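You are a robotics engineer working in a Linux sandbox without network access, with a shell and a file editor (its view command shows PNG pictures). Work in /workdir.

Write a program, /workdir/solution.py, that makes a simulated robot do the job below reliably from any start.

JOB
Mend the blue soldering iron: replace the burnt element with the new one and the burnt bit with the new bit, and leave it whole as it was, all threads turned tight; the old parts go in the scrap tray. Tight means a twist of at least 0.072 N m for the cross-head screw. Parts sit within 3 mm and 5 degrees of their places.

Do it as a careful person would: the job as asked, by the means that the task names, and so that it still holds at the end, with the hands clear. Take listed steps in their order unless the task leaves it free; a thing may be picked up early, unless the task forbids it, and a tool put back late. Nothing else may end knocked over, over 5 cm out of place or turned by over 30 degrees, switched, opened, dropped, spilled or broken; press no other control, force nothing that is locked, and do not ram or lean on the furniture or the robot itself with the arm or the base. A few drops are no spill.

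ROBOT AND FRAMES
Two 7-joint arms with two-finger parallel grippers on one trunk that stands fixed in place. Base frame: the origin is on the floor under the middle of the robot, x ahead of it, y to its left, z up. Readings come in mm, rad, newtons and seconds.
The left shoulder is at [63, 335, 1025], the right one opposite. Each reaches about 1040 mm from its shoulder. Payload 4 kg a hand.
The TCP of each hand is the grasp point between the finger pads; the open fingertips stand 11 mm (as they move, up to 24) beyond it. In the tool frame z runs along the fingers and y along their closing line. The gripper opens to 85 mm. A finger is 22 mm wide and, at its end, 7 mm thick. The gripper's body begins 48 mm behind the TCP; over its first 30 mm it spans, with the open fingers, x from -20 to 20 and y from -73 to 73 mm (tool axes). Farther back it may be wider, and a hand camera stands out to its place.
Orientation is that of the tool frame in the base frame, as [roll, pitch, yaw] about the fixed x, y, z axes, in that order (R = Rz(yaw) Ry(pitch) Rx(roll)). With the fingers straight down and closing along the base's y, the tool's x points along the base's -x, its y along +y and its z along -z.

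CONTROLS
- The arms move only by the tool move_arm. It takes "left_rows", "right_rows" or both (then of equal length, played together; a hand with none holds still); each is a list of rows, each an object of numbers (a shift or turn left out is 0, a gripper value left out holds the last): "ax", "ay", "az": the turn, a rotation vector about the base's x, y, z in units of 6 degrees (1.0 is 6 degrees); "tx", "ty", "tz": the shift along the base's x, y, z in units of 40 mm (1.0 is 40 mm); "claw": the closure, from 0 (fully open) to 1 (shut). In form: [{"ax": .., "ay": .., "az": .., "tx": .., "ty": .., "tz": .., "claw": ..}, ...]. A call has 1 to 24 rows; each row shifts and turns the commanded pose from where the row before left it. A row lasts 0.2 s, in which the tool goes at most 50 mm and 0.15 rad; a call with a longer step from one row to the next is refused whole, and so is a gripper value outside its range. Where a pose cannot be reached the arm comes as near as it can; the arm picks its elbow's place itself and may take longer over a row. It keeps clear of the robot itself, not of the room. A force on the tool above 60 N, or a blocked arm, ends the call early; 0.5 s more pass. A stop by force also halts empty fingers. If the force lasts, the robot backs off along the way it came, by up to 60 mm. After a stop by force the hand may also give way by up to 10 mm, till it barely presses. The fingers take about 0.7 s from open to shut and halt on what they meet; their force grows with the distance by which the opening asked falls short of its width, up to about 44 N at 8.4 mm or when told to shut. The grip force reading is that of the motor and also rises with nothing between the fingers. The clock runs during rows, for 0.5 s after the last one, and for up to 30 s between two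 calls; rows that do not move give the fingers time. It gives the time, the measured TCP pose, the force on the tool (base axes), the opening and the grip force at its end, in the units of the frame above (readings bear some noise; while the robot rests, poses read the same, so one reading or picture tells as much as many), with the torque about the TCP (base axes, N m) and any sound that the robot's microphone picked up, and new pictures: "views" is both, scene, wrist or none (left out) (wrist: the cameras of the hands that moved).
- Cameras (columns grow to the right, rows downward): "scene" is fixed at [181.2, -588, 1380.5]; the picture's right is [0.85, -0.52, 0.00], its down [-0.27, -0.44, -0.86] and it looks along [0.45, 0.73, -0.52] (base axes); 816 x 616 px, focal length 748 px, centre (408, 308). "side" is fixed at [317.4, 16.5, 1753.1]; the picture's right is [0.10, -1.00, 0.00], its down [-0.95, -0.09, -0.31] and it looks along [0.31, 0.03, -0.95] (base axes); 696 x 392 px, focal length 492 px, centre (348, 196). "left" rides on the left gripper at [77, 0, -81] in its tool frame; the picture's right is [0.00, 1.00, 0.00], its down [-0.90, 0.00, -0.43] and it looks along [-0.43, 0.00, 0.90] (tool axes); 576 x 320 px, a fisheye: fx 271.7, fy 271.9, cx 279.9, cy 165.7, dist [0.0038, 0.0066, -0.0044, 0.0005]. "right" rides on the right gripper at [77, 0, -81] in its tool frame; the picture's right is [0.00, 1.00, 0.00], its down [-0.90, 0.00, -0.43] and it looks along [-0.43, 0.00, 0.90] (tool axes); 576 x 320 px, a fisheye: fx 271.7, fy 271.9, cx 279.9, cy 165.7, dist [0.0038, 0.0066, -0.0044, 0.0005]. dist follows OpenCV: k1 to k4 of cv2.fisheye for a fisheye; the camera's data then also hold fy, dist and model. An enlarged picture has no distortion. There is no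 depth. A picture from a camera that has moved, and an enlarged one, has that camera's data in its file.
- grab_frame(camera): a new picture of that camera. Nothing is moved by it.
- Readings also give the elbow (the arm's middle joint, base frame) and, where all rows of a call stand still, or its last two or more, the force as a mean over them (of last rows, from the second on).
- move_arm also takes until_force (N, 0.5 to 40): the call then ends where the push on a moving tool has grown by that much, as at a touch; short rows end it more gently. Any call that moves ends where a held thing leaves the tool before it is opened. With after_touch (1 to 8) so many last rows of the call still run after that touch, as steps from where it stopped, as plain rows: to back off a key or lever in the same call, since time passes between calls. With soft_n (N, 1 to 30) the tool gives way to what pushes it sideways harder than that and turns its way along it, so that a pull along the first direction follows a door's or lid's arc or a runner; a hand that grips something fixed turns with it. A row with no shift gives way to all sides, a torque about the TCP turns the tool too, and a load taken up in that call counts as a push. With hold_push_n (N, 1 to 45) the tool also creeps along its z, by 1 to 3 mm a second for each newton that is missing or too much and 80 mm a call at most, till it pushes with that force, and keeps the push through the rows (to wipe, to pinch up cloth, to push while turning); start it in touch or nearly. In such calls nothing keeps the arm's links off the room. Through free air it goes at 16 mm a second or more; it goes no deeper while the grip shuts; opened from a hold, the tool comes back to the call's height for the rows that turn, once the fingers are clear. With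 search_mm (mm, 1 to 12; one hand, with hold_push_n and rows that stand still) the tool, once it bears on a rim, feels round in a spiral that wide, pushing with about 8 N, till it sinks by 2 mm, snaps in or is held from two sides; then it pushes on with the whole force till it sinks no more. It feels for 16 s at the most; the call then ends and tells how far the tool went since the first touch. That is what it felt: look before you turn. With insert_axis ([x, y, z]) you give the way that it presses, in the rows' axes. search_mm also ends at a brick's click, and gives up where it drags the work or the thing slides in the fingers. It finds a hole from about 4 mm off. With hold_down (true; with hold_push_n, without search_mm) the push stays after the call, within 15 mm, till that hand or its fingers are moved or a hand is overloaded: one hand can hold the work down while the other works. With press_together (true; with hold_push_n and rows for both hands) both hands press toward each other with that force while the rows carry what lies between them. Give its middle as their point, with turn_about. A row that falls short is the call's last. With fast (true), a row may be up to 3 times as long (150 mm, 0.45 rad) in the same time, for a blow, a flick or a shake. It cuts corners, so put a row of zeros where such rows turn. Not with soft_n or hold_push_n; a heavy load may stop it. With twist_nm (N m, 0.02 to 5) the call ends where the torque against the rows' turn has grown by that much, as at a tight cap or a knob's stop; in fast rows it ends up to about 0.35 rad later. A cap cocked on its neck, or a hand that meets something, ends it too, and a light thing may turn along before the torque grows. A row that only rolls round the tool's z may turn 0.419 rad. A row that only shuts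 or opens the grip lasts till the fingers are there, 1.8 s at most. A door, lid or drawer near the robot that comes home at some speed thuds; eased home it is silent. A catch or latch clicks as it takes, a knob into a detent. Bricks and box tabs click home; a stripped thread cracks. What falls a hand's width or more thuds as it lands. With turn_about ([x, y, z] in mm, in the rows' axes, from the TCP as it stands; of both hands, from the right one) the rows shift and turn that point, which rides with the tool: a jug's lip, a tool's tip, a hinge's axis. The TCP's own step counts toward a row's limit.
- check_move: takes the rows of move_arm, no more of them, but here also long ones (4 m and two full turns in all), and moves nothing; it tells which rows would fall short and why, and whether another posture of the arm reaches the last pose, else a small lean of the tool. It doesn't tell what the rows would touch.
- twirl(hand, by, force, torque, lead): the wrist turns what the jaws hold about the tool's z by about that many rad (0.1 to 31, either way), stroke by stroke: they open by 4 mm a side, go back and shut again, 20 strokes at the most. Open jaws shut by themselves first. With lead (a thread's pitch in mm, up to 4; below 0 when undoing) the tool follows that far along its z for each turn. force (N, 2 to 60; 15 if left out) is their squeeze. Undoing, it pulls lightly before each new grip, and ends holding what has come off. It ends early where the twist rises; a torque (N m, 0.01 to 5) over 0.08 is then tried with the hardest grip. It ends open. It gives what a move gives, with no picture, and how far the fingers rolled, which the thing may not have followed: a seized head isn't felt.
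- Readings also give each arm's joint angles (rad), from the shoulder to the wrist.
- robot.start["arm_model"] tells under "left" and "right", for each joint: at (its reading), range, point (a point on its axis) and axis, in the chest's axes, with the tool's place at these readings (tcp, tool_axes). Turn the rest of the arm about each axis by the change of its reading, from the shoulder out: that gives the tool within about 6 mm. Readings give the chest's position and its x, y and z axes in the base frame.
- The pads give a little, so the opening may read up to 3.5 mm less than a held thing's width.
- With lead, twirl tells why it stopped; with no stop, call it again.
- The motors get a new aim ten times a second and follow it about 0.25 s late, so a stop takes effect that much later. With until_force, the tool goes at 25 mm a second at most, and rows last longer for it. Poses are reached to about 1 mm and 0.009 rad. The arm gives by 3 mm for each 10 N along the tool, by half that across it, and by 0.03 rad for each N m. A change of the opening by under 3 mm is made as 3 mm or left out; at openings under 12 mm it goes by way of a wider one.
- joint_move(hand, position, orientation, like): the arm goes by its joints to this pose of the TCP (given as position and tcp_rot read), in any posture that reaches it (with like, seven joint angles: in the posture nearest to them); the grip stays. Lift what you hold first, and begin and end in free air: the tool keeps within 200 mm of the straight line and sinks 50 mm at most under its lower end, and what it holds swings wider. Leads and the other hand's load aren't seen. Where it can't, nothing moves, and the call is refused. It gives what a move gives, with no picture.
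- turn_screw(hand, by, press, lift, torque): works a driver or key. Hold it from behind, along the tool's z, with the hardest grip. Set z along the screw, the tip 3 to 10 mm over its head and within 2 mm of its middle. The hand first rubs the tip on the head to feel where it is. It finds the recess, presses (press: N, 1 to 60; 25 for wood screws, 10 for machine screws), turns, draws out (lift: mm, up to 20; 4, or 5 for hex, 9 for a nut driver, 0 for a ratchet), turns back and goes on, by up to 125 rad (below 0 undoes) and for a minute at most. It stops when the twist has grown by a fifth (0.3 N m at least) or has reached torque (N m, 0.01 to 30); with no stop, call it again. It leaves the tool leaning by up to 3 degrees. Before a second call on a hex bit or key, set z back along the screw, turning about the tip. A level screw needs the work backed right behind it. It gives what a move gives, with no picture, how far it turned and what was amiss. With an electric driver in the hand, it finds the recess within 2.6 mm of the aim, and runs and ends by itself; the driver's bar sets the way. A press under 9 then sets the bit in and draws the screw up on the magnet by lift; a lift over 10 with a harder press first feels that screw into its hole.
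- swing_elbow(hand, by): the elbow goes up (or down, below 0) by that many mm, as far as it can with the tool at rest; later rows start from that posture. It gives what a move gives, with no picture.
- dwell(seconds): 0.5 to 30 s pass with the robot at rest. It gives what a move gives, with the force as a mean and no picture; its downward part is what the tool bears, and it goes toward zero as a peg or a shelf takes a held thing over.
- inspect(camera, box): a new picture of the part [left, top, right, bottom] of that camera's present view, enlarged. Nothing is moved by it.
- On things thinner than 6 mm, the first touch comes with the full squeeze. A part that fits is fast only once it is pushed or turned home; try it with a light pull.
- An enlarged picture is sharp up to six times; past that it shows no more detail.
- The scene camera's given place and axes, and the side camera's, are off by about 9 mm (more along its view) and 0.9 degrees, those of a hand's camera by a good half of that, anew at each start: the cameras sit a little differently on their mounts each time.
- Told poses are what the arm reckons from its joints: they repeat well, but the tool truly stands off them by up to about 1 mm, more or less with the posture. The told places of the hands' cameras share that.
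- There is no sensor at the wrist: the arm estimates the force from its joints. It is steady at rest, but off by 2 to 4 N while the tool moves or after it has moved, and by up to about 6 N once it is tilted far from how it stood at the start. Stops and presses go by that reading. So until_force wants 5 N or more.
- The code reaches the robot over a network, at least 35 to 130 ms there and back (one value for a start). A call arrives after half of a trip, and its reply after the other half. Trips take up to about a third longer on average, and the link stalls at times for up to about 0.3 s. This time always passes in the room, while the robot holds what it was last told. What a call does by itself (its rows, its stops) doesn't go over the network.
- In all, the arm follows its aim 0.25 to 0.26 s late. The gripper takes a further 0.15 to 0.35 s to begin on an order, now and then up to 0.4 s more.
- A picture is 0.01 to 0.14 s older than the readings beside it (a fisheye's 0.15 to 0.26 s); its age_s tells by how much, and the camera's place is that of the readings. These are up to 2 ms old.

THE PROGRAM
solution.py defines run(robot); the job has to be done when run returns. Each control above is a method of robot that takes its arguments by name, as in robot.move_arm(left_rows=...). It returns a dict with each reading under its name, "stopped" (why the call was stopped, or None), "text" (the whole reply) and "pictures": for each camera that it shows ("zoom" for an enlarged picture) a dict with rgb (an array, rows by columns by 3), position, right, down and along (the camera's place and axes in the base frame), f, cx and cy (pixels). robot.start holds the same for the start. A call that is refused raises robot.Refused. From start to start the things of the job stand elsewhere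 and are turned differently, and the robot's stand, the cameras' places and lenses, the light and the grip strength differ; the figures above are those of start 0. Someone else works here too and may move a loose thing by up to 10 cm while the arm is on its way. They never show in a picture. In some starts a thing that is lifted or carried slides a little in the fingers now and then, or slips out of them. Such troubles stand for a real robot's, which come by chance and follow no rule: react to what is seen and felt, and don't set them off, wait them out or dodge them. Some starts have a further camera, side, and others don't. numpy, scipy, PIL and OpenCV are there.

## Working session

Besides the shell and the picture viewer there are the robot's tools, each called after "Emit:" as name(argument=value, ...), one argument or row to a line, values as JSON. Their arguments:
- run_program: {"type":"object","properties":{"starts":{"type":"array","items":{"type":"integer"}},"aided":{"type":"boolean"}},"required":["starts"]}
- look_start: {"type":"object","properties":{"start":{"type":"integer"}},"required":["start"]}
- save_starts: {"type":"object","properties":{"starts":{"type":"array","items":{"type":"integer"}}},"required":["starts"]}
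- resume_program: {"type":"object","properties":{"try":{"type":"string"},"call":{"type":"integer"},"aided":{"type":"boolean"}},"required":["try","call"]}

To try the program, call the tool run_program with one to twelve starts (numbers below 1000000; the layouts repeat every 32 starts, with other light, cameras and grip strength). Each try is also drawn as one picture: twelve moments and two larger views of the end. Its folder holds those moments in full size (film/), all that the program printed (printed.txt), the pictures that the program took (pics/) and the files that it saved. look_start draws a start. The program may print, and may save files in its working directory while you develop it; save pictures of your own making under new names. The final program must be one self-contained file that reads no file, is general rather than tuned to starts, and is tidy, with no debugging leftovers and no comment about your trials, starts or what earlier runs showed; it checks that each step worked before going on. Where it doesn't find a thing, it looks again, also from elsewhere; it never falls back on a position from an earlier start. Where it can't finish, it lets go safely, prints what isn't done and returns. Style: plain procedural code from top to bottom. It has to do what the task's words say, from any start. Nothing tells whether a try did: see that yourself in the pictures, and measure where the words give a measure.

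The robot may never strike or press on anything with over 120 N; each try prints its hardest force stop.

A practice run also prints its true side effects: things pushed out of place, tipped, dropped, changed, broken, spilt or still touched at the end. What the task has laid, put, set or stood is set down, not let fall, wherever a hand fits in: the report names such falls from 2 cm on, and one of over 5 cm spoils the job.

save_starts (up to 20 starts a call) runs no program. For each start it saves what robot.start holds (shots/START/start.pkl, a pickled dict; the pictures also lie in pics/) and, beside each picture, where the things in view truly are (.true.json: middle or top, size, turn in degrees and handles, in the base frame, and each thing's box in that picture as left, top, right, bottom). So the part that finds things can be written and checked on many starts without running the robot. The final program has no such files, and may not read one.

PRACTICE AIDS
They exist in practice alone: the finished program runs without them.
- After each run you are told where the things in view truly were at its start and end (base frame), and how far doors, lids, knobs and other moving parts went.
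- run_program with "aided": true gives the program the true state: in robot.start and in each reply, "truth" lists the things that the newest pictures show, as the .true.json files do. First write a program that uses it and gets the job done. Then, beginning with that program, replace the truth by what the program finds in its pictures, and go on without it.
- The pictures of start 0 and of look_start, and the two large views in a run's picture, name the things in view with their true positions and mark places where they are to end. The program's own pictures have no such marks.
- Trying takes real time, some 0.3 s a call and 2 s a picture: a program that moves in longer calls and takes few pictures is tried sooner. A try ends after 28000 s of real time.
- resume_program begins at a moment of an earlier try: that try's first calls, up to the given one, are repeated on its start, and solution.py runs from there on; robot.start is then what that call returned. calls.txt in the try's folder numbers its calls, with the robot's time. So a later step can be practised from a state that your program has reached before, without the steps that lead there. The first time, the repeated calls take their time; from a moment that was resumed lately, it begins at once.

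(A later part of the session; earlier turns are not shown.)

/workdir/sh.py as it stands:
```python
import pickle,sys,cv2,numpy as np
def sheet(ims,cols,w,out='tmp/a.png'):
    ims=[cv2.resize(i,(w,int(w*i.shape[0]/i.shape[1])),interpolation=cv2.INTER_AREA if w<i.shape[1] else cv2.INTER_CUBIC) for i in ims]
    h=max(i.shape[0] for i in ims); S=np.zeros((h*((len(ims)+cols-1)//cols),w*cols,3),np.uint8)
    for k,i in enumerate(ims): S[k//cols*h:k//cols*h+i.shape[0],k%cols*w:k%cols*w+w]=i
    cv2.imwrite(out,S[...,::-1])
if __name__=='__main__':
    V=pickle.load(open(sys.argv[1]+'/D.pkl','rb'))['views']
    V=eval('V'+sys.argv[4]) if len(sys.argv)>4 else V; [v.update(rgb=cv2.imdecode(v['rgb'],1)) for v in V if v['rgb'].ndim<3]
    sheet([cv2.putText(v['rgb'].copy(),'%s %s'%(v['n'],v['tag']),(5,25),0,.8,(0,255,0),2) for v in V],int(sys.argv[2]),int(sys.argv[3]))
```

View /workdir/runs/044_start1008/film.png

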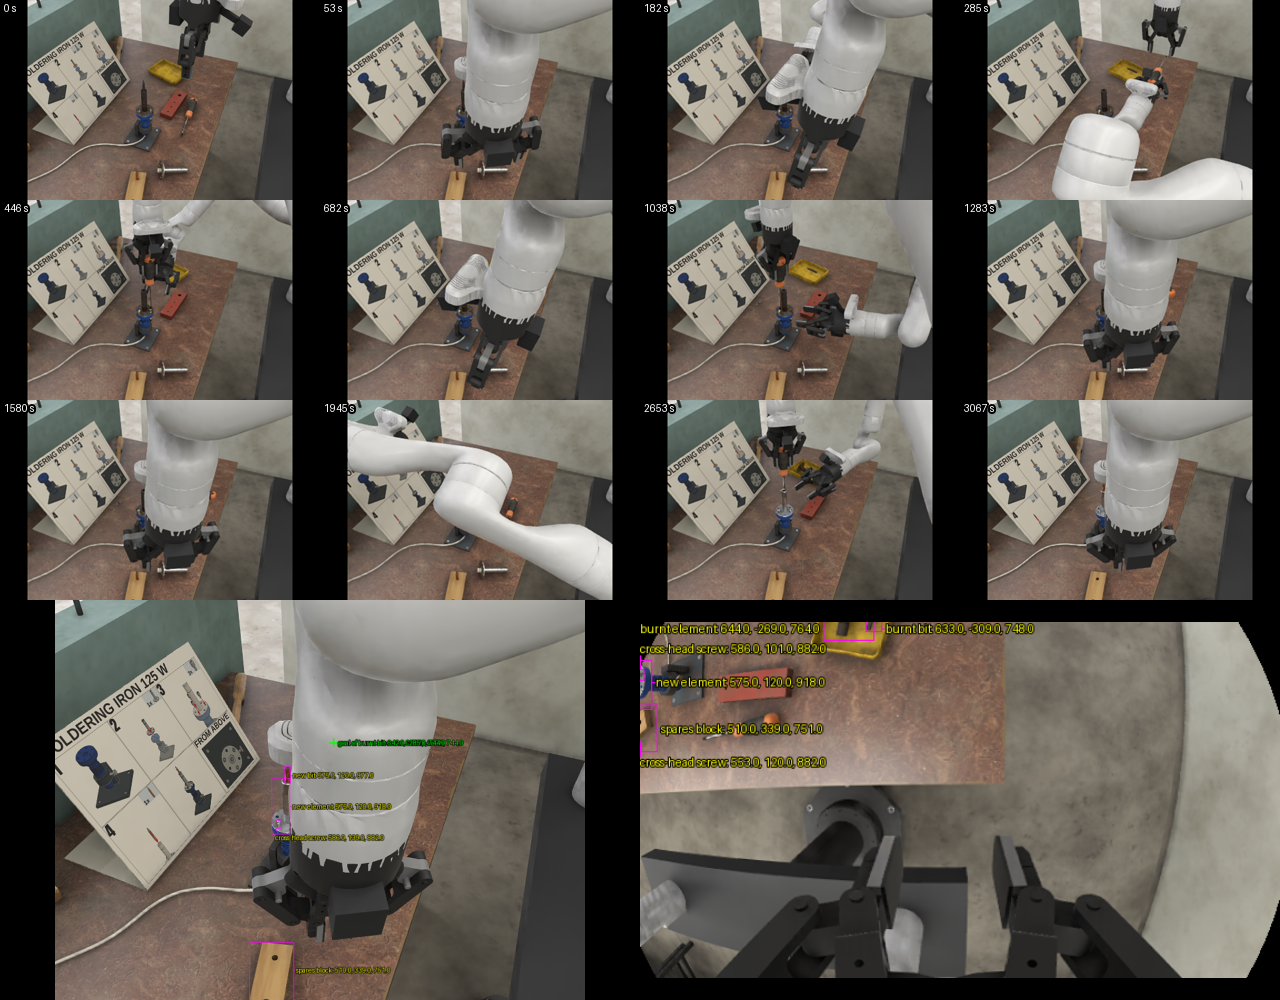

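```bash
cd /workdir && ls runs/044_start1008 && cat runs/044_start1008/printed.txt && head -5 runs/044_start1008/calls.txt && grep -n -i "stop\|left the tool\|thud\|crack" runs/044_start1008/calls.txt | cut -c1-220 | head -60
```

```text
calls.txt
film
film.png
pics
printed.txt
solution.py
Trouble in undoing the screws: the first screw or the driver's tip is not seen
Trouble in taking out the third screw: the third screw does not come off
Trouble in taking out the third screw: the third screw does not come off
Trouble in taking out the third screw: the third screw does not come off
The iron is mended.
1 2.3 s joint_move
2 4.5 s joint_move
3 7.4 s joint_move
4 10.4 s joint_move
5 13.3 s joint_move
```

```bash
cd /workdir && awk '{print $1,$2,$4}' runs/044_start1008/calls.txt | grep -n "turn_screw\|twirl" | cut -d: -f2 | tr '\n' ';' ; echo; cat src/p8.py
```

```text
# ---------------------------------------------------------------- the driver

DRIVER_LENGTH = 204
STROKE_RISE = 0.6       # of a screw in one stroke of 270 degrees
BERTH = 8               # the tip comes down so far outside a screw, to keep off the element's tube
FREE = 5.2              # the thread's depth, and a quarter turn for the tip to find the recess
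undone = dict.fromkeys(SCREWS, 0)       # how far the strokes have raised each screw


def driver_grip(hand, frame):
    """The right hand takes the driver across its collar, the left one from behind."""
    if hand == "right":
        return grip_pose(frame, UP, *GRIPS["driver", "lying"][0])
    return join(spun(frame, bearing(UP @ frame[1])), upright((0, 0, 43)))


def pass_driver(giver):
    """Hand the driver over to the other hand."""
    taker = other_hand(giver)
    meeting = np.array([things["iron"][0][0] - 125, 30, state["bench"] + 220]), tool_axes(90, 88)
    park(taker)
    set_fingers(taker, 60)
    begin_route(giver, [[driver_grip(giver, meeting)]], width(giver))
    see_grasp(giver, spread=(2, 0.5, 2, 0.5, 2, 0.5))
    frame = join(pose(giver), held[giver][1])
    begin_route(taker, [[backed(driver_grip(taker, frame), 75)]], 60)
    found, quality = refine([look(taker, place(frame, (0, 0, 70)), 90)], [("driver", frame)], (2, 2, 2, 0.7, 0.7, 0))
    frame = found if quality > 0.3 else frame
    tool = driver_grip(taker, frame)
    stopped = move_to(taker, tool, step=8, until_force=10)
    settle(taker, (0, 0, 0), tool[0], 0.8, 2)
    set_fingers(taker, 60 if stopped else 0)
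    check_grip(giver)
    if not 20 < width(taker) < 38:
        set_fingers(taker, 60)
        move_to(taker, backed(tool, 75))
        raise Failed("the driver could not be handed over")
    held[taker] = "driver", join(invert(pose(taker)), frame)
    del held[giver]
    set_fingers(giver, 60)
    move_to(giver, backed(pose(giver), 75))
    check_grip(taker)


def driver_tip():
    return place(held["left"][1], DRIVER_LENGTH * UP)


def spin_driver(axis, degrees, rise=0, **how):
    """Turn the driver about its tip, rising by so much meanwhile; tell why that was stopped, if it was."""
    calls = 1 if how.get("fast") else 3
    count = int(abs(degrees) / 13) + 1
    rows = [row(axis * rise / count / calls, axis * np.radians(degrees) / count / calls)] * count + [row()] * 2
    for _ in range(calls):
        stopped = play("left", rows, turn_about=(pose("left")[1] @ driver_tip()).tolist(), **how)
        if stopped:
            return stopped
    return ""


def berth(name):
    return BERTH * things["iron"][1] @ heading(SCREWS[name])


def take_stations(name, way):
    """The right hand goes to watch a screw from the side, the left one holds the driver high over it.

    The driver leans toward the shoulder as far as the arm's reach asks for. Gives the tool's axes for the work.
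    """
    head, iron = place(join(things["iron"], screw_seat(name, LOOSE)), (0, 0, 19)), things["iron"][0]
    sides = [bearing(head - iron) + s * a for s in (-1, 1) for a in range(60, 121, 10)]
    watches = [[(head + 5 * UP - tool_axes(side, 78) @ (15, 0, 90), tool_axes(side, 78))] for side in sides]
    if rate_routes("right", watches, width("right"))[0].min() > 5:
        park("left")
    side = sides[begin_route("right", watches, width("right"))]
    inward = bearing(chain("left", reading("left", "joint angles")[None])[2][0, 1] - head)
    options, routes = [], []
    for lean, aside in [(0, 0), *itertools.product((2.5, 5, 7, 9, 11), (-25, 0, 25))]:
        hinge = heading(inward + 90 + aside)
        leant = about(hinge, lean)
        if np.linalg.norm((head + 80 * leant @ UP - iron)[:2]) < 15.5:
            continue
        for roll in side + np.add.outer((90, 270), (-25, 0, 25)).ravel():
            turns = [leant @ tool_axes(roll + way * quarter, 0) for quarter in (0, 90, 180, 270)]
            poses = [(95 * UP + berth(name), about(hinge, 9) @ turns[0])] + [(15 * UP, axes) for axes in turns]
            routes.append([(head + offset - axes @ driver_tip(), axes) for offset, axes in poses])
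            options.append((0.04 * lean ** 2, turns[0]))
    return options[begin_route("left", routes, width("left"), extra=np.array([cost for cost, _ in options]))][1]


def watch(name, iron_seen, spread=(2.5, 0.05, 3, 0.02, 1.5, 0)):
    """See the driver's tip and the screw from the side; gives how high the screw stands over its tight place.

    iron_seen is where the right hand sees the iron; it ties that hand's view to the left hand's.
    """
    seat = join(things["iron"], screw_seat(name, TIGHT))
    feet = seat[0] + np.outer(np.arange(-1.5, 6.5, 0.1), UP)
    for _ in range(3):
        view = look("right", place(things[name], (0, 0, 32)), 48)
        view["tool"] = shifted(view["tool"], things["iron"][0] - iron_seen)
        score = rate_poses([view], [("head", seat)], feet, np.tile(seat[1], (len(feet), 1, 1)), 0.3, 0.7)
        peaks = score == maximum_filter1d(score, 21)        # a pin behind the screw can look like its recess
        fits = [refine([view], [("screw", (foot, seat[1]))], (0.6, 0.6, 0.1, 1.5, 1.5, 0)) for foot in feet[peaks]]
        frame, quality = fits[np.argmax(score[peaks] * [quality for _, quality in fits])]
        if see_grasp("left", view, spread) and quality > 0.27:
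            things[name] = frame
            return (frame[0] - seat[0])[2]
        spread = 1.5 * np.array(spread)
    state["unseen"] = name
    raise Failed("the %s or the driver's tip is not seen" % name)


def driver_sits_well():
    position, axes = held["left"][1]
    grip = position + 43 * axes[:, 2]
    return abs(grip[0]) < 6 and -12 < grip[2] < 16 and axes[2, 2] > np.cos(np.radians(4))


def aim_driver(name, axes, way):
    """Bring the driver's tip over a screw and measure both from all sides; gives where the right hand sees the iron."""
    axis = -axes[:, 2]
    sight("left", "iron")
    beside = place(things[name], (0, 0, 19)) + 18 * axis + berth(name)
    if move_to("left", (beside - axes @ driver_tip(), axes), step=8, until_force=10):
        raise Failed("the driver has met something over the %s" % name)
    view = look("right", things["iron"][0] + 10 * UP, 48)
    seen, quality = refine([view], parts_of(group("iron")), (2, 2, 2, 0, 0, 0.3))
    if quality < 0.4 or not sight("left", "iron"):
        raise Failed("the iron is not seen")
    watch(name, seen[0])
    shift_by("left", place(things[name], (0, 0, 19)) + 12 * axis - place(pose("left"), driver_tip()))
    first = things["iron"]
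    spin_driver(axis, 180 * way, fast=True)
    if sight("left", "iron"):       # the camera's errors cancel between opposite sides
        move_group(group("iron"), ((first[0] + things["iron"][0]) / 2, first[1]))
    watch(name, seen[0])
    spin_driver(axis, -90 * way, fast=True)
    watch(name, seen[0], (0.05, 1, 0.05, 0.5, 0.02, 0))
    spin_driver(axis, -90 * way, fast=True)
    return seen[0]


def stroke(name, axis, way, **how):
    """One turn of the driver through 270 degrees; tell whether the twist against it stopped it."""
    head, start = place(things[name], (0, 0, 19)), pose("left")[1]
    shift_by("left", head + 5 * axis - place(pose("left"), driver_tip()))
    settle("left", driver_tip(), head + 2 * axis, 0.8, 3)
    play("left", [row(-4.5 * axis)] * 2 + [row()])
    stopped = spin_driver(axis, 270 * way, STROKE_RISE * way, **how)
    if not stopped and abs(driver_tip()[0]) > 1.2:       # straighten the driver in the fingers, against the screw
        shift_by("left", np.clip(0.7 * driver_tip()[0], -3, 3) * pose("left")[1][:, 0])
    turned = (way * np.degrees(turn_between(start, pose("left")[1]) @ axis) + 30) % 360 - 30
    shift_by("left", 16 * axis)
    spin_driver(axis, -way * (turned if stopped else 270), fast=True)
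    return "torque" in stopped


def work_screw(name, axes, way):
    """Make strokes until the screw is undone or tight; tell whether it is, or the driver has to be gripped anew."""
    axis, iron_seen, stops = -axes[:, 2], aim_driver(name, axes, way), 0
    for _ in range(25):
        height = watch(name, iron_seen)
        undone[name] = np.clip(undone[name], height - 1, height + 0.9)
        done = undone[name] > FREE if way > 0 else stops > 1 and height < 1.8
        if done or not driver_sits_well():
            return done
        if way > 0:
            # A screw that has come free can jam on the tip.
            guard = {"twist_nm": 0.5} if undone[name] + STROKE_RISE > FREE else {}
            stroke(name, axis, way, fast=True, **guard)
            undone[name] += STROKE_RISE
        else:
            stops = stops + 1 if stroke(name, axis, way, fast=not stops, twist_nm=0.5) else 0
    raise Failed("the %s does not turn" % name)


def drive(name, way):
    """Undo (way 1) or tighten (way -1) a screw, beginning and ending high over it; tell whether that is done."""
    axes = take_stations(name, way)
    high = pose("left")
    if not see_grasp("left"):
        raise Failed("the driver is not seen in the hand")
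    try:
        return driver_sits_well() and work_screw(name, axes, way)
    finally:
        move_to("left", high, step=10)


def put_driver_back():
    """Lay the driver where it lay at first, or where someone else has put it since, and see that it stays there."""
    def alike(a, b):
        ends = np.outer((0, DRIVER_LENGTH), UP)
        return np.linalg.norm(place(a, ends) - place(b, ends), axis=1).max() < 35

    first = state["first places"]["driver"]
    home = first if alike(first, homes["driver"]) else homes["driver"]
    park("left")
    deliver("right", None, [shifted(home, 6 * UP)])
    if confirm("right", "driver") and alike(things["driver"], home):
        del homes["driver"]
        park("right")


def drive_all(way, waiting):
    """Fetch the driver, undo or tighten the screws in the list, striking them off, and put the driver back."""
    for _ in range(40):
        try:
            if not held and not waiting and "driver" not in homes:
                return
            if not held and "driver" not in things:
                hunt("driver")
            elif not held:
                take("driver", hands=["right"])
            elif "right" in held and not waiting:
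                put_driver_back()
            elif "right" in held:
                pass_driver("right")
            elif not waiting or not driver_sits_well():
                pass_driver("left")
            elif drive(waiting[0], way):
                del waiting[0]
        except Dropped as lost:
            hunt(*lost.args)
    raise Failed("the work with the driver could not be finished")
```

```bash
cd /workdir && cat src/p9.py
```

```text
# ---------------------------------------------------------------- the job

def tray_seats(kind, across):
    """Poses for a part just over the tray's floor."""
    (tilt, height, _), length = SHAPES[kind]["rests"][1], SHAPES[kind]["profile"][-1][0]
    turns = [about(UP, yaw) @ about(Y, tilt) for yaw in (0, 180)]
    return [((0, across, 14 + height) - axes @ (0, 0, length / 2), axes) for axes in turns]


def in_tray(name):
    return over_tray(place(things[name], [(0, 0, 0), SHAPES[kind_of(name)]["profile"][-1][0] * UP]))


def find_dropped(name, place_lost, holes):
    """A part that fell near one of the holes is looked for there when it is taken again, any other on the bench."""
    near = [(np.linalg.norm((frame[0] - place_lost)[:2]), host, frame) for host, frame in holes]
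    _, host, frame = min(near + [(90, None, None)], key=lambda each: each[0])
    if host:
        hosts[name], things[name] = host, frame
    else:
        hunt(name, place_lost)


def carry(name, host, seats, depth=0):
    """Take a part to one of the seats on a host, and see that it is there."""
    if host == "tray" and name in things and in_tray(name):
        return      # it fell into the tray and could not be taken again
    for _ in range(8):
        holes = [(hosts[name], things[name])] if name in hosts else []
        try:
            if name not in things:
                hunt(name)
            if name not in hosts and host == "rack":
                if not in_tray(name):
                    return      # a screw that has fallen on the bench may wait there
                lay_in_the_open(name)
                continue
            hand = take(name, [join(things[host], seat) for seat in seats])
            if not hand:
                continue
            deliver(hand, host, seats, depth)
            seat = things[name]
            if depth:
                placed = confirm(hand, name, rise_of(seat)) and things[name][0][2] < seat[0][2] + 1.8
            else:
                placed = confirm(hand, host) and in_tray(name)
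            park(hand)
            if placed:
                return
        except Dropped as lost:
            find_dropped(*lost.args, holes + [(host, join(things[host], seats[0]))] * bool(depth))
    raise Failed("the %s does not stay on the %s" % (name, host))


def put_in(name):
    carry(name, "iron", [screw_seat(name, LOOSE)], 4.5)


def turn_screws(way, waiting):
    """Undo or tighten the screws in the list. One that the driver has thrown out of its hole is searched for first."""
    name = state.pop("unseen", None)
    if name in hosts:
        _, hand, grip, _ = choose_grip(name, (), HANDS)
        begin_route(hand, ways_to_take(name, grip)[1], width(hand), [name])
        confirm(hand, name)
        park(hand)
    for name in set(waiting) - set(hosts):
        if way > 0:
            waiting.remove(name)
        else:
            put_in(name)
    drive_all(way, waiting)


def take_out(name, hole):
    """Move a screw from the iron to a hole of the rack; if it does not come, undo it further."""
    if state.pop("stuck", None) == name:
        undone[name] = FREE - STROKE_RISE / 2
        turn_screws(1, [name])
    try:
        carry(name, "rack", [upright((hole, 0, 12.5))], 9.5)
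    except Failed:
        state["stuck"] = name if hosts.get(name) == "iron" else None
        raise


def clear_hands():
    """Set down what a hand holds, the driver at its place and a part on the bench, and move the hands away."""
    try:
        if "driver" in homes:
            drive_all(1, [])
        for hand in list(held):
            set_in_the_open(hand, (0, 0, 20), 0)
    except (Failed, state["robot"].Refused):
        for hand in list(held):
            name, grasp = held.pop(hand)
            shift_by(hand, (state["bench"] - pose(hand)[0][2]) * UP, step=5, until_force=6)
            things[name] = join(pose(hand), grasp)
            back_off(hand, width(hand) + 12, 60)
    for hand in HANDS:
        with contextlib.suppress(Failed):
            park(hand)


def steps():
    yield "finding the things", survey, ()
    yield "scrapping the burnt bit", carry, ("old bit", "tray", tray_seats("bit", -30))
    yield "undoing the screws", turn_screws, (1, list(SCREWS))
    for name, hole in zip(SCREWS, (-60, -30, 0)):
        yield "taking out the " + name, take_out, (name, hole)
    yield "scrapping the burnt element", carry, ("old element", "tray", tray_seats("element", 14))
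    yield "fitting the new element", carry, ("new element", "iron", [upright(ELEMENT_SEAT)], 10.5)
    for name in reversed(SCREWS):
        yield "putting in the " + name, put_in, (name,)
    yield "tightening the screws", turn_screws, (-1, list(SCREWS))
    yield "fitting the new bit", carry, ("new bit", "iron", [upright(BIT_SEAT)], 22.5)


def attempt(title, step, args):
    """Do a step, with up to six tries; tell whether it worked."""
    for _ in range(6):
        try:
            step(*args)
            return True
        except (Failed, state["robot"].Refused) as trouble:
            print("Trouble in %s: %s" % (title, trouble))
            clear_hands()
    return False


def run(robot):
    state.update(robot=robot, now=robot.start, arms=robot.start["arm_model"], bench=745.0,
                 mounts=dict.fromkeys(HANDS, MOUNT))
    plan = list(steps())
    for number, step in enumerate(plan):
        if not attempt(*step):
            print("Not done: " + "; ".join(title for title, _, _ in plan[number:]) + ".")
            return
    print("The iron is mended.")
```

```bash
cd /workdir && sed -n 200,215p runs/044_start1008/calls.txt; awk '{c[$NF]++} END{for(k in c) print k,c[k]}' runs/044_start1008/calls.txt | head; cat src/p7.py
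```

```text
200 413.6 s move_arm
201 414.4 s move_arm
202 415.1 s move_arm
203 420.5 s move_arm
204 420.9 s inspect
205 422.0 s move_arm
206 422.8 s move_arm
207 423.5 s move_arm
208 424.7 s move_arm
209 430.0 s move_arm
210 430.8 s move_arm
211 431.5 s move_arm
212 436.9 s move_arm
213 437.2 s inspect
214 438.4 s move_arm
215 439.1 s move_arm
inspect 278
joint_move 496
move_arm 855


# ---------------------------------------------------------------- taking, carrying and setting down

# Grips as (tilt of the tool against the part's axis, height on the part, where that point lies in the tool frame).
GRIPS = {
    ("screw", "standing"): [(74, 11.5, (-11.7, 0, 22.1)), (66, 11.5, (-11.4, 0, 23.6))],
    ("screw", "lying"): [(90, 11.5, (-11, 0, 21.5))],
    ("bit", "standing"): [(75, 39, (0, 0, 18)), (62, 41, (0, 0, 18))],
    ("bit", "lying"): [(90, 39, (0, 0, 21.5))],
    ("element", "standing"): [(tilt, 32, (0, 0, 15)) for tilt in (70, 58)] + [(80, 65, (0, 0, 15))],
    ("element", "lying"): [(75, 32, (0, 0, 15)), (88, 55, (0, 0, 15))],
    ("driver", "lying"): [(90, 86, (0, 0, 13))],
}
# Holds for a thing that is hard to get at: the height on the part, the gap that the fingers need there,
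# their skew against its axis and their roll about it.
HOLDS = {
    "screw": [(14, 9, 0, 0), (9.5, 19, 90, 0)] + [(11, 17, skew, 0) for skew in (-35, 35)],
    "bit": [(39, 8, 0, 0), (12, 8, 0, 0), (31, 62, 90, 0)] + [(z, 22, skew, 0) for z in (39, 12) for skew in (-30, 30)],
    "element": [(z, 18 + skew ** 2 / 60, skew, roll) for skew, roll in ((0, 0), (0, -35), (0, 35), (-30, 0), (30, 0))
                for z in (55, 32, 85)],
    "driver": [(z, gap, 0, roll) for roll in (0, -25, 25) for z, gap in ((86, 27), (35, 33))] + [(125, 6, 0, 0)],
}
OPENING = {"screw": 17, "bit": 22, "element": 40, "driver": 42}
DEEPEST = {"screw": 9.5, "bit": 23, "element": 11, "driver": 0}      # how far a part goes into a hole


def grip_pose(frame, toward, tilt, height, spot):
    """The tool's pose for a grip on a round part, with the wrist in the direction toward."""
    axes = frame[1] @ tool_axes(bearing(toward @ frame[1]), tilt)
    return place(frame, (0, 0, height)) - axes @ spot, axes


def on_iron(frame):
    off = frame[0] - things["iron"][0]
    return np.linalg.norm(off[:2]) < 30 and off[2] > -20


def rise_of(frame):
    """How far over the flange there is something to see, if the work is on the iron."""
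    return max((frame[0] - things["iron"][0])[2], 0)


def clear_of_tube(name, frame, tool):
    """A screw on the iron can be reached only from the outside."""
    if kind_of(name) != "screw" or not on_iron(frame):
        return True
    return unit((frame[0] - things["iron"][0])[:2]) @ unit(-tool[1][:2, 2]) > np.cos(np.radians(35))


def ways_to_take(name, grip):
    """Directions for the wrist, and for each the route into the grip and up."""
    frame = things[name]
    towards = [heading(side) for side in range(0, 360, 6)] if stands(frame) else [UP]
    tools = [(toward, grip_pose(frame, toward, *grip)) for toward in towards]
    tools = [(toward, tool) for toward, tool in tools if clear_of_tube(name, frame, tool)]
    return [toward for toward, _ in tools], [[backed(tool, 55), tool, shifted(tool, 30 * UP)] for _, tool in tools]


def ways_to_set(name, grasp, goals):
    """Numbers and spins of the goals, and for each the route: look-out, before, above, at the goal and away."""
    kind, choices, routes = kind_of(name), [], []
    for number, goal in enumerate(goals):
        spins = (range(0, 360, 60 if kind == "element" else 6) if stands(goal)
                 else [bearing(UP @ goal[1]) - bearing(-grasp[1][2])])
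        for spin in spins:
            tool = join(spun(goal, spin), invert(grasp))
            if clear_of_tube(name, goal, tool):
                above = shifted(tool, (DEEPEST[kind] + 14 if stands(goal) else 100) * UP)
                before = look_out = shifted(above, -70 * stands(goal) * unit(tool[1][:, 2] * (1, 1, 0)))
                if on_iron(goal):
                    look_out = things["iron"][0] - tool[1] @ (-10, 55 * (kind == "element"), 125), tool[1]
                choices.append((number, spin))
                routes.append([look_out, before, above, tool, backed(tool, 55)])
    return choices, routes


def choose_grip(name, goals, hands):
    """The cost, hand and grip that do best for taking the thing to one of the goals, and the posture there."""
    kind, rated = kind_of(name), []
    for hand in hands:
        for rank, grip in enumerate(GRIPS[kind, "standing" if stands(things[name]) else "lying"]):
            routes = ways_to_take(name, grip)[1]
            costs, postures = rate_routes(hand, routes, OPENING[kind], [name])
            cost, posture = costs.min() + 15 * (costs.min() > 10), None
            if goals and cost <= 10:
                routes = ways_to_set(name, join(invert(routes[0][1]), things[name]), goals)[1]
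                costs, postures = rate_routes(hand, routes, OPENING[kind], [name], postures[costs.argmin()])
                cost, posture = cost + costs.min(), postures[costs.argmin()]
            rated.append((cost + 0.4 * rank, hand, grip, posture))
    return min(rated, key=lambda each: each[0])


def fit_grasp(hand, view, spread, slide=0, swing=0):
    """Fit the held thing to a view, after sliding it along its axis and swinging it about the fingers' closing line.

    spread is in the tool's axes. Gives the thing's pose and the fit's quality.
    """
    (name, grasp), pads = held[hand], join(pose(hand), upright(16 * UP))
    guess = join((pads[0], pads[1] @ about(Y, swing)), shifted(join(grasp, upright(slide * UP)), -16 * UP))
    parts = [("pivot", pads), (kind_of(name), guess)]
    frame, quality = refine([view], parts, spread)
    return carried(parts, frame)[1][1], quality


def see_grasp(hand, view=None, spread=(1.5, 0.3, 1.5, 0.3, 2, 0.3)):
    """Measure how the held thing lies between the fingers; tell whether it was seen."""
    name, grasp = held[hand]
    shape, wider = SHAPES[kind_of(name)], 2.5 * np.array(spread)
    view = view or look(hand, place(join(pose(hand), grasp), shape["spot"]), shape["size"] + 15)
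    near, far = fit_grasp(hand, view, spread), fit_grasp(hand, view, wider)
    frame, quality = far if far[1] > near[1] + 0.08 else near
    if kind_of(name) == "element":      # its long tube can slide far without falling out
        slips = itertools.product(place(invert(grasp), 16 * UP)[2] - np.arange(20, 105, 8), (-15, 0, 15))
        far = max((fit_grasp(hand, view, wider, *slip) for slip in slips), key=lambda each: each[1])
        frame, quality = far if far[1] > quality + 0.1 else (frame, quality)
        frame = refine([view], [("element", frame)], (0, 0, 0, 0, 0, 6))[0]
    if quality > 0.3:
        held[hand] = name, join(invert(pose(hand)), frame)
    return quality > 0.3


def back_off(hand, opening, distance):
    set_fingers(hand, opening)
    move_to(hand, backed(pose(hand), distance), step=15)


def grip_and_lift(hand, name, tool, spot, thinnest, thickest):
    """Move into the grip, shut the fingers and lift; tell whether the thing came along, else back off."""
    kind, opening = kind_of(name), width(hand)
    stopped = move_to(hand, backed(tool, 30)) or move_to(hand, backed(tool, 3), step=5, until_force=8)
    if not stopped:
        settle(hand, spot, place(tool, spot), 0.7, 3)
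        if kind in SMALL and lies(things[name]):     # a thin part is gripped with the fingertips on the bench
            shift_by(hand, -4 * UP, step=2, until_force=6)
        set_fingers(hand, 0)
    if stopped or not thinnest < width(hand) < thickest:
        empty = width(hand) < 3
        back_off(hand, opening, 55)
        if empty or kind in SMALL and name not in hosts:
            hunt(name, middle_of(name))
        return False
    frame, host = things.pop(name), hosts.pop(name, None)
    homes.setdefault(name, frame)
    sideways = (place(tool, spot) - place(pose(hand), spot)) @ tool[1][:, 1]
    held[hand] = name, shifted(join(invert(pose(hand)), frame), -sideways * Y)
    if shift_by(hand, (DEEPEST[kind] + 12) * UP, step=4, until_force=15 if kind == "screw" else 40):
        del held[hand]
        things[name] = frame
        hosts.update({name: host} if host else {})
        back_off(hand, opening, 55)
        raise Failed("the %s does not come off" % name)
    return True


def loose_grip(name, hold, side, tilt):
    """A grip with the pads' lowest corner: the tool's pose and the spot in its frame.

    For a lying part, side counts from its axis.
    """
    (height, gap, skew, roll), frame = hold, things[name]
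    axes = tool_axes(side + lies(frame) * (bearing(frame[1][:, 2]) + skew), tilt)
    inset = (min(THICKNESS[kind_of(name)] / 2, 9) - 1) / np.abs(axes[2]).sum()
    spot, axes = np.array([inset - 11, 0, fingertip(gap) - inset]), about(frame[1][:, 2], roll) @ axes
    return (place(frame, (0, 0, height)) - axes @ spot, axes), spot


def set_in_the_open(hand, spot, tilt):
    """Set the held thing down on a free place where it can be taken well; it is held at that spot of the tool frame."""
    name, grasp = held[hand]
    kind, options = kind_of(name), []
    body = place(grasp, np.linspace(0, SHAPES[kind]["profile"][-1][0], 9)[:, None] * UP)
    for x, y, side in itertools.product((480, 520, 560), range(-300, 301, 40), range(0, 360, 45)):
        axes = tool_axes(side, tilt)
        tool = np.array([x, y, state["bench"] + 12]) - axes @ spot, axes
        points = place(tool, body)
        room = min(gaps(points, 0, bench=False).min(), points[:, 0].min() - BENCH_EDGE + 10, 90)
        options.append((0.005 * abs(y) + 0.1 * (90 - room) + state["dice"].uniform(0, 2), tool))
    costs, tools = zip(*sorted(options, key=lambda each: each[0])[:60])
    grips = [grip_pose(shifted(join(tool, grasp), 20 * UP), UP, *GRIPS[kind, "lying"][0]) for tool in tools]
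    costs += np.mean([rate_routes(each, [[grip] for grip in grips], OPENING[kind] + 20)[0].clip(0, 12)
                      for each in HANDS], 0)
    tool = tools[begin_route(hand, [[shifted(tool, 80 * UP), tool] for tool in tools], width(hand) + 12, extra=costs)]
    shift_by(hand, -110 * UP, step=3, until_force=6)
    del held[hand]
    back_off(hand, width(hand) + 12, 90)
    hunt(name, place(tool, spot))


def lay_in_the_open(name):
    """Move a thing that is hard to get at to a free place, gripping it from whatever side there is room."""
    holds, sides, rated = HOLDS[kind_of(name)], list(itertools.product((0, 180), (0, 25, 45, 62))), []
    if not lies(things[name]):
        holds, sides = holds[:1], list(itertools.product(range(0, 360, 15), (45, 62)))
    for hand, (rank, hold) in itertools.product(HANDS, enumerate(holds)):
        tools = [loose_grip(name, hold, *side)[0] for side in sides]
        routes = [[backed(tool, 55), tool, shifted(tool, 30 * UP)] for tool in tools]
        cost = rate_routes(hand, routes, hold[1] + 10, [name])[0].min()
        rated.append((cost + 2 * rank / len(holds) + state["dice"].uniform(0, 1.5), hand, hold, routes))
    _, hand, hold, routes = min(rated, key=lambda each: each[0])
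    park(other_hand(hand))
    set_fingers(hand, hold[1] + 10)
    best = begin_route(hand, routes, hold[1] + 10, [name], limit=48)        # the fingers may brush what is next to it
    if confirm(hand, name):
        (tool, spot), tilt = loose_grip(name, hold, *sides[best]), sides[best][1] * lies(things[name])
        thinnest = max(min(hold[1], THICKNESS[kind_of(name)]) - 4, 3)
        if close(tool, routes[best][1], 5, 10) and grip_and_lift(hand, name, tool, spot, thinnest, hold[1] + 3):
            set_in_the_open(hand, spot, tilt)


def take(name, goals=(), hands=HANDS):
    """Grip a thing and lift it clear; gives the hand, or None if the thing turned out to be elsewhere."""
    kind = kind_of(name)
    for misses in range(9):
        cost, hand, grip, posture = choose_grip(name, goals, hands)
        awkward = name not in hosts and (misses % 4 == 3 or kind == "screw" and not lies(things[name]))
        if awkward or cost > 15 and hosts.get(name) != "iron":
            lay_in_the_open(name)
            continue
        park(other_hand(hand))
        set_fingers(hand, OPENING[kind])
        towards, routes = ways_to_take(name, grip)
        best = begin_route(hand, routes, OPENING[kind], [name], near=posture)
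        if not confirm(hand, name, rise_of(things[name])):
            return None
        tool, widths = grip_pose(things[name], towards[best], *grip), THICKNESS[kind] + np.array([-2.5, 2.5])
        if close(tool, routes[best][1], 10, 7) and grip_and_lift(hand, name, tool, grip[2], *widths):
            return hand
    raise Failed("the %s could not be taken" % name)


def lower_into(hand, goal, depth):
    """Put the held part's foot into a hole of that depth, trying a little to each side if it lands on the rim."""
    def short():
        return (place(pose(hand), foot) - goal[0])[2]

    foot, axes = held[hand][1][0], pose(hand)[1]
    forward, across = unit(axes[:, 2] * (1, 1, 0)), axes[:, 1]
    for off in (0, 1.3 * forward, -1.3 * forward, 1.3 * across, -1.3 * across):
        mouth = goal[0] + depth * UP + off
        for height in (8, 5):
            shift_by(hand, mouth + height * UP - place(pose(hand), foot))
        settle(hand, foot, mouth + 2.5 * UP, 0.6, 3)
        shift_by(hand, -(depth + 6) * UP, step=2, until_force=6)
        if short() < -2.5:      # nothing has held it up yet
            shift_by(hand, -10 * UP, step=2, until_force=6)
        elif 1 < short() < depth - 3:
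            shift_by(hand, -(short() + 4) * UP, step=2, until_force=12, soft_n=3)
        if -9 < short() < max(2.4, depth / 3, depth - 7):
            return True
        shift_by(hand, (depth - short() + 10) * UP, step=4)
    return False


def deliver(hand, host, seats, depth=0):
    """Set the held thing on one of the seats, given in the host's frame, and let go; depth is that of a seat's hole."""
    name = held[hand][0]
    kind = kind_of(name)
    for _ in range(6):
        goals = [join(things[host], seat) if host else seat for seat in seats]
        choices, routes = ways_to_set(name, held[hand][1], goals)
        best = begin_route(hand, routes, width(hand))
        (number, spin), (_, before, _, planned, _) = choices[best], routes[best]
        if host and not confirm(hand, host, rise_of(goals[number])):
            continue
        if not see_grasp(hand) and depth:
            continue
        goal = spun(join(things[host], seats[number]) if host else seats[number], spin)
        tool = join(goal, invert(held[hand][1]))
        if not close(tool, planned, 10, 2.5):
            continue
        if depth:
            move_to(hand, before)
            stopped = move_to(hand, shifted(tool, (DEEPEST[kind] + 14) * UP), until_force=10)
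            done = not stopped and lower_into(hand, goal, depth)
        else:
            move_to(hand, shifted(tool, 15 * UP), until_force=10)
            shift_by(hand, -35 * UP, step=3, until_force=6)
            done = (pose(hand)[0] - tool[0])[2] < 6
        if done:
            del held[hand]
            things[name] = goal
            hosts.update({name: host} if depth else {})
            back_off(hand, OPENING[kind], 55 if depth else 90)
            return
        shift_by(hand, 15 * UP)
    raise Failed("the %s could not be set down" % name)
```

```bash
cd /workdir && ls runs/044_start1008/pics | grep png | tr '\n' ' ' | cut -c1-6000; cat pv.py
```

```text
000_left.png 000_right.png 000_scene.png 000_side.png 008_zoom.png 010_zoom.png 013_zoom.png 018_zoom.png 021_zoom.png 023_zoom.png 026_zoom.png 031_zoom.png 034_zoom.png 036_zoom.png 042_zoom.png 044_zoom.png 047_zoom.png 049_zoom.png 053_zoom.png 056_zoom.png 059_zoom.png 066_zoom.png 075_zoom.png 077_zoom.png 084_zoom.png 086_zoom.png 088_zoom.png 091_zoom.png 095_zoom.png 1009_zoom.png 1010_zoom.png 1012_zoom.png 1013_zoom.png 1014_zoom.png 1017_zoom.png 1018_zoom.png 1020_zoom.png 1022_zoom.png 1032_zoom.png 103_zoom.png 1048_zoom.png 1051_zoom.png 1062_zoom.png 1067_zoom.png 1072_zoom.png 1085_zoom.png 1086_zoom.png 1095_zoom.png 1104_zoom.png 110_zoom.png 1116_zoom.png 1117_zoom.png 1122_zoom.png 1128_zoom.png 1144_zoom.png 1145_zoom.png 1156_zoom.png 1164_zoom.png 1176_zoom.png 1177_zoom.png 1188_zoom.png 1194_zoom.png 1202_zoom.png 1203_zoom.png 1215_zoom.png 1220_zoom.png 122_zoom.png 123_zoom.png 1243_zoom.png 1245_zoom.png 1247_zoom.png 1254_zoom.png 1266_zoom.png 1267_zoom.png 1278_zoom.png 1286_zoom.png 1298_zoom.png 129_zoom.png 1301_zoom.png 1321_zoom.png 1322_zoom.png 1324_zoom.png 1325_zoom.png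 1326_zoom.png 1329_zoom.png 1330_zoom.png 1333_zoom.png 1335_zoom.png 1345_zoom.png 1353_zoom.png 1361_zoom.png 1369_zoom.png 136_zoom.png 1378_zoom.png 1386_zoom.png 1394_zoom.png 1403_zoom.png 1410_zoom.png 1419_zoom.png 1430_zoom.png 1431_zoom.png 1433_zoom.png 1434_zoom.png 1435_zoom.png 1438_zoom.png 1439_zoom.png 1441_zoom.png 1443_zoom.png 1452_zoom.png 1461_zoom.png 1469_zoom.png 1478_zoom.png 1486_zoom.png 1494_zoom.png 149_zoom.png 1501_zoom.png 1508_zoom.png 1515_zoom.png 1522_zoom.png 1535_zoom.png 1536_zoom.png 1538_zoom.png 1539_zoom.png 1540_zoom.png 1543_zoom.png 1544_zoom.png 1546_zoom.png 1548_zoom.png 154_zoom.png 1555_zoom.png 1564_zoom.png 1573_zoom.png 1581_zoom.png 1589_zoom.png 1597_zoom.png 1607_zoom.png 1616_zoom.png 1624_zoom.png 1633_zoom.png 1650_zoom.png 1654_zoom.png 1669_zoom.png 1674_zoom.png 1679_zoom.png 1688_zoom.png 1689_zoom.png 1700_zoom.png 170_zoom.png 171_zoom.png 173_zoom.png 174_zoom.png 175_zoom.png 179_zoom.png 180_zoom.png 182_zoom.png 184_zoom.png 193_zoom.png 202_zoom.png 210_zoom.png 220_zoom.png 229_zoom.png 239_zoom.png 248_zoom.png 258_zoom.png 266_zoom.png 268_zoom.png 269_zoom.png 286_zoom.png 290_zoom.png 302_zoom.png 307_zoom.png 318_zoom.png 320_zoom.png 322_zoom.png 332_zoom.png 339_zoom.png 345_zoom.png 355_zoom.png 363_zoom.png 368_zoom.png 383_zoom.png 387_zoom.png 403_zoom.png 404_zoom.png 406_zoom.png 407_zoom.png 408_zoom.png 411_zoom.png 412_zoom.png 415_zoom.png 417_zoom.png 426_zoom.png 429_zoom.png 439_zoom.png 442_zoom.png 459_zoom.png 460_zoom.png 462_zoom.png 463_zoom.png 464_zoom.png 467_zoom.png 468_zoom.png 470_zoom.png 472_zoom.png 481_zoom.png 491_zoom.png 501_zoom.png 510_zoom.png 519_zoom.png 528_zoom.png 536_zoom.png 546_zoom.png 555_zoom.png 563_zoom.png 564_zoom.png 566_zoom.png 567_zoom.png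 568_zoom.png 571_zoom.png 572_zoom.png 575_zoom.png 577_zoom.png 585_zoom.png 595_zoom.png 604_zoom.png 614_zoom.png 622_zoom.png 630_zoom.png 640_zoom.png 648_zoom.png 656_zoom.png 664_zoom.png 673_zoom.png 683_zoom.png 696_zoom.png 699_zoom.png 713_zoom.png 718_zoom.png 723_zoom.png 733_zoom.png 734_zoom.png 743_zoom.png 750_zoom.png 762_zoom.png 774_zoom.png 777_zoom.png 793_zoom.png 794_zoom.png 796_zoom.png 797_zoom.png 798_zoom.png 801_zoom.png 802_zoom.png 804_zoom.png 806_zoom.png 815_zoom.png 831_zoom.png 835_zoom.png 847_zoom.png 852_zoom.png 857_zoom.png 870_zoom.png 883_zoom.png 886_zoom.png 901_zoom.png 902_zoom.png 904_zoom.png 905_zoom.png 906_zoom.png 909_zoom.png 910_zoom.png 912_zoom.png 914_zoom.png 923_zoom.png 940_zoom.png 943_zoom.png 956_zoom.png 961_zoom.png 966_zoom.png 979_zoom.png 990_zoom.png 993_zoom.png 
# pv.py cols width RUN from to : the program's own pictures between two calls
import sys,glob,os,json,cv2
from sh import sheet
cols,w,run=int(sys.argv[1]),int(sys.argv[2]),sys.argv[3]
F=sorted(glob.glob(f'/workdir/runs/{run}/pics/*zoom.png'),key=lambda f:int(os.path.basename(f).split('_')[0]))
C=[int(l.split()[0]) for l in open(f'/workdir/runs/{run}/calls.txt') if 'inspect' in l]; print(len(F),len(C))
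P=dict(zip(C,F))
a=sys.argv[4:]
ns=[int(x) for x in a[0].split(',')] if ',' in a[0] or len(a)==1 else [n for n in sorted(P) if int(a[0])<=n<=int(a[1])]
ims=[]
for n in ns:
    j=json.load(open(P[n][:-3]+'json')); print(n,j['position'],j['along'],j['f'])
    ims.append(cv2.putText(cv2.imread(P[n])[...,::-1].copy(),str(n),(5,30),0,1,(0,255,0),2))
sheet(ims,cols,w)
```

```bash
cd /workdir && python3 pv.py 6 260 044_start1008 530 760 | cut -c1-60 | tr '\n' ';'
```

```text
278 278;533 [430.7, 138.0, 997.2] [0.7943, 0.0034, -0.6074] 1072.5;543 [430.8, 138.0, 997.3] [0.7944, 0.0033, -0.6074] 1072.5;552 [430.8, 138.0, 997.2] [0.7943, 0.0034, -0.6074] 1071.5;561 [430.8, 138.1, 997.3] [0.7944, 0.0034, -0.6074] 1071.5;569 [430.8, 138.0, 997.2] [0.7943, 0.0034, -0.6074] 1070.6;577 [430.8, 138.0, 997.3] [0.7943, 0.0034, -0.6074] 1070.6;586 [430.8, 138.1, 997.2] [0.7944, 0.0034, -0.6074] 1069.6;594 [430.7, 138.0, 997.2] [0.7943, 0.0034, -0.6074] 1068.7;602 [430.7, 138.1, 997.2] [0.7944, 0.0035, -0.6074] 1060.3;610 [430.7, 138.1, 997.2] [0.7943, 0.0035, -0.6074] 1059.4;618 [430.8, 138.0, 997.3] [0.7944, 0.0034, -0.6074] 1058.5;628 [430.8, 138.0, 997.2] [0.7943, 0.0033, -0.6074] 1059.4;641 [450.8, 67.1, 1037.5] [-0.0012, -0.8865, -0.4628] 373.4;644 [450.2, -133.7, 1122.2] [-0.0016, 0.4599, -0.888] 556.6;657 [456.2, 34.0, 946.8] [0.0354, -0.4963, -0.8674] 373.3;662 [456.6, 44.9, 929.0] [0.0333, -0.5147, -0.8568] 371.9;667 [637.9, -17.4, 1016.5] [-0.3014, 0.6874, -0.6609] 1267.3;677 [615.7, -175.6, 903.1] [-0.3881, 0.6443, -0.659] 351.3;678 [615.7, -175.5, 903.2] [-0.3882, 0.6444, -0.6588] 1280.6;687 [605.6, -161.5, 892.2] [-0.3807, 0.645, -0.6626] 351.3;693 [631.8, 240.3, 1034.0] [-0.2622, -0.5934, -0.761] 1128.3;705 [457.1, 34.4, 900.3] [0.0177, -0.4766, -0.879] 372.5;717 [450.3, -136.8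, 1049.5] [-0.0034, 0.4634, -0.8861] 373.3;720 [450.3, 140.8, 1040.0] [0.0041, -0.8884, -0.459] 508.4;735 [491.7, 115.4, 1223.4] [0.4822, 0.1963, -0.8538] 373.4;736 [491.7, 115.5, 1223.4] [0.4821, 0.1966, -0.8538] 1911.9;738 [452.0, 215.6, 998.7] [0.6878, -0.3951, -0.6089] 1121.0;739 [524.3, 102.6, 1153.9] [0.3582, 0.2469, -0.9004] 1504.4;740 [452.0, 215.6, 998.8] [0.6878, -0.3951, -0.6089] 1061.2;743 [652.1, 184.5, 1149.0] [-0.3562, -0.2461, -0.9015] 1683.;744 [452.0, 215.6, 998.8] [0.6878, -0.3951, -0.6089] 1052.9;746 [452.0, 215.6, 998.7] [0.6878, -0.3952, -0.6088] 1052.9;748 [452.0, 215.7, 998.7] [0.6878, -0.3952, -0.6088] 1052.9;757 [452.0, 215.6, 998.7] [0.6878, -0.3952, -0.6088] 1060.3;
```

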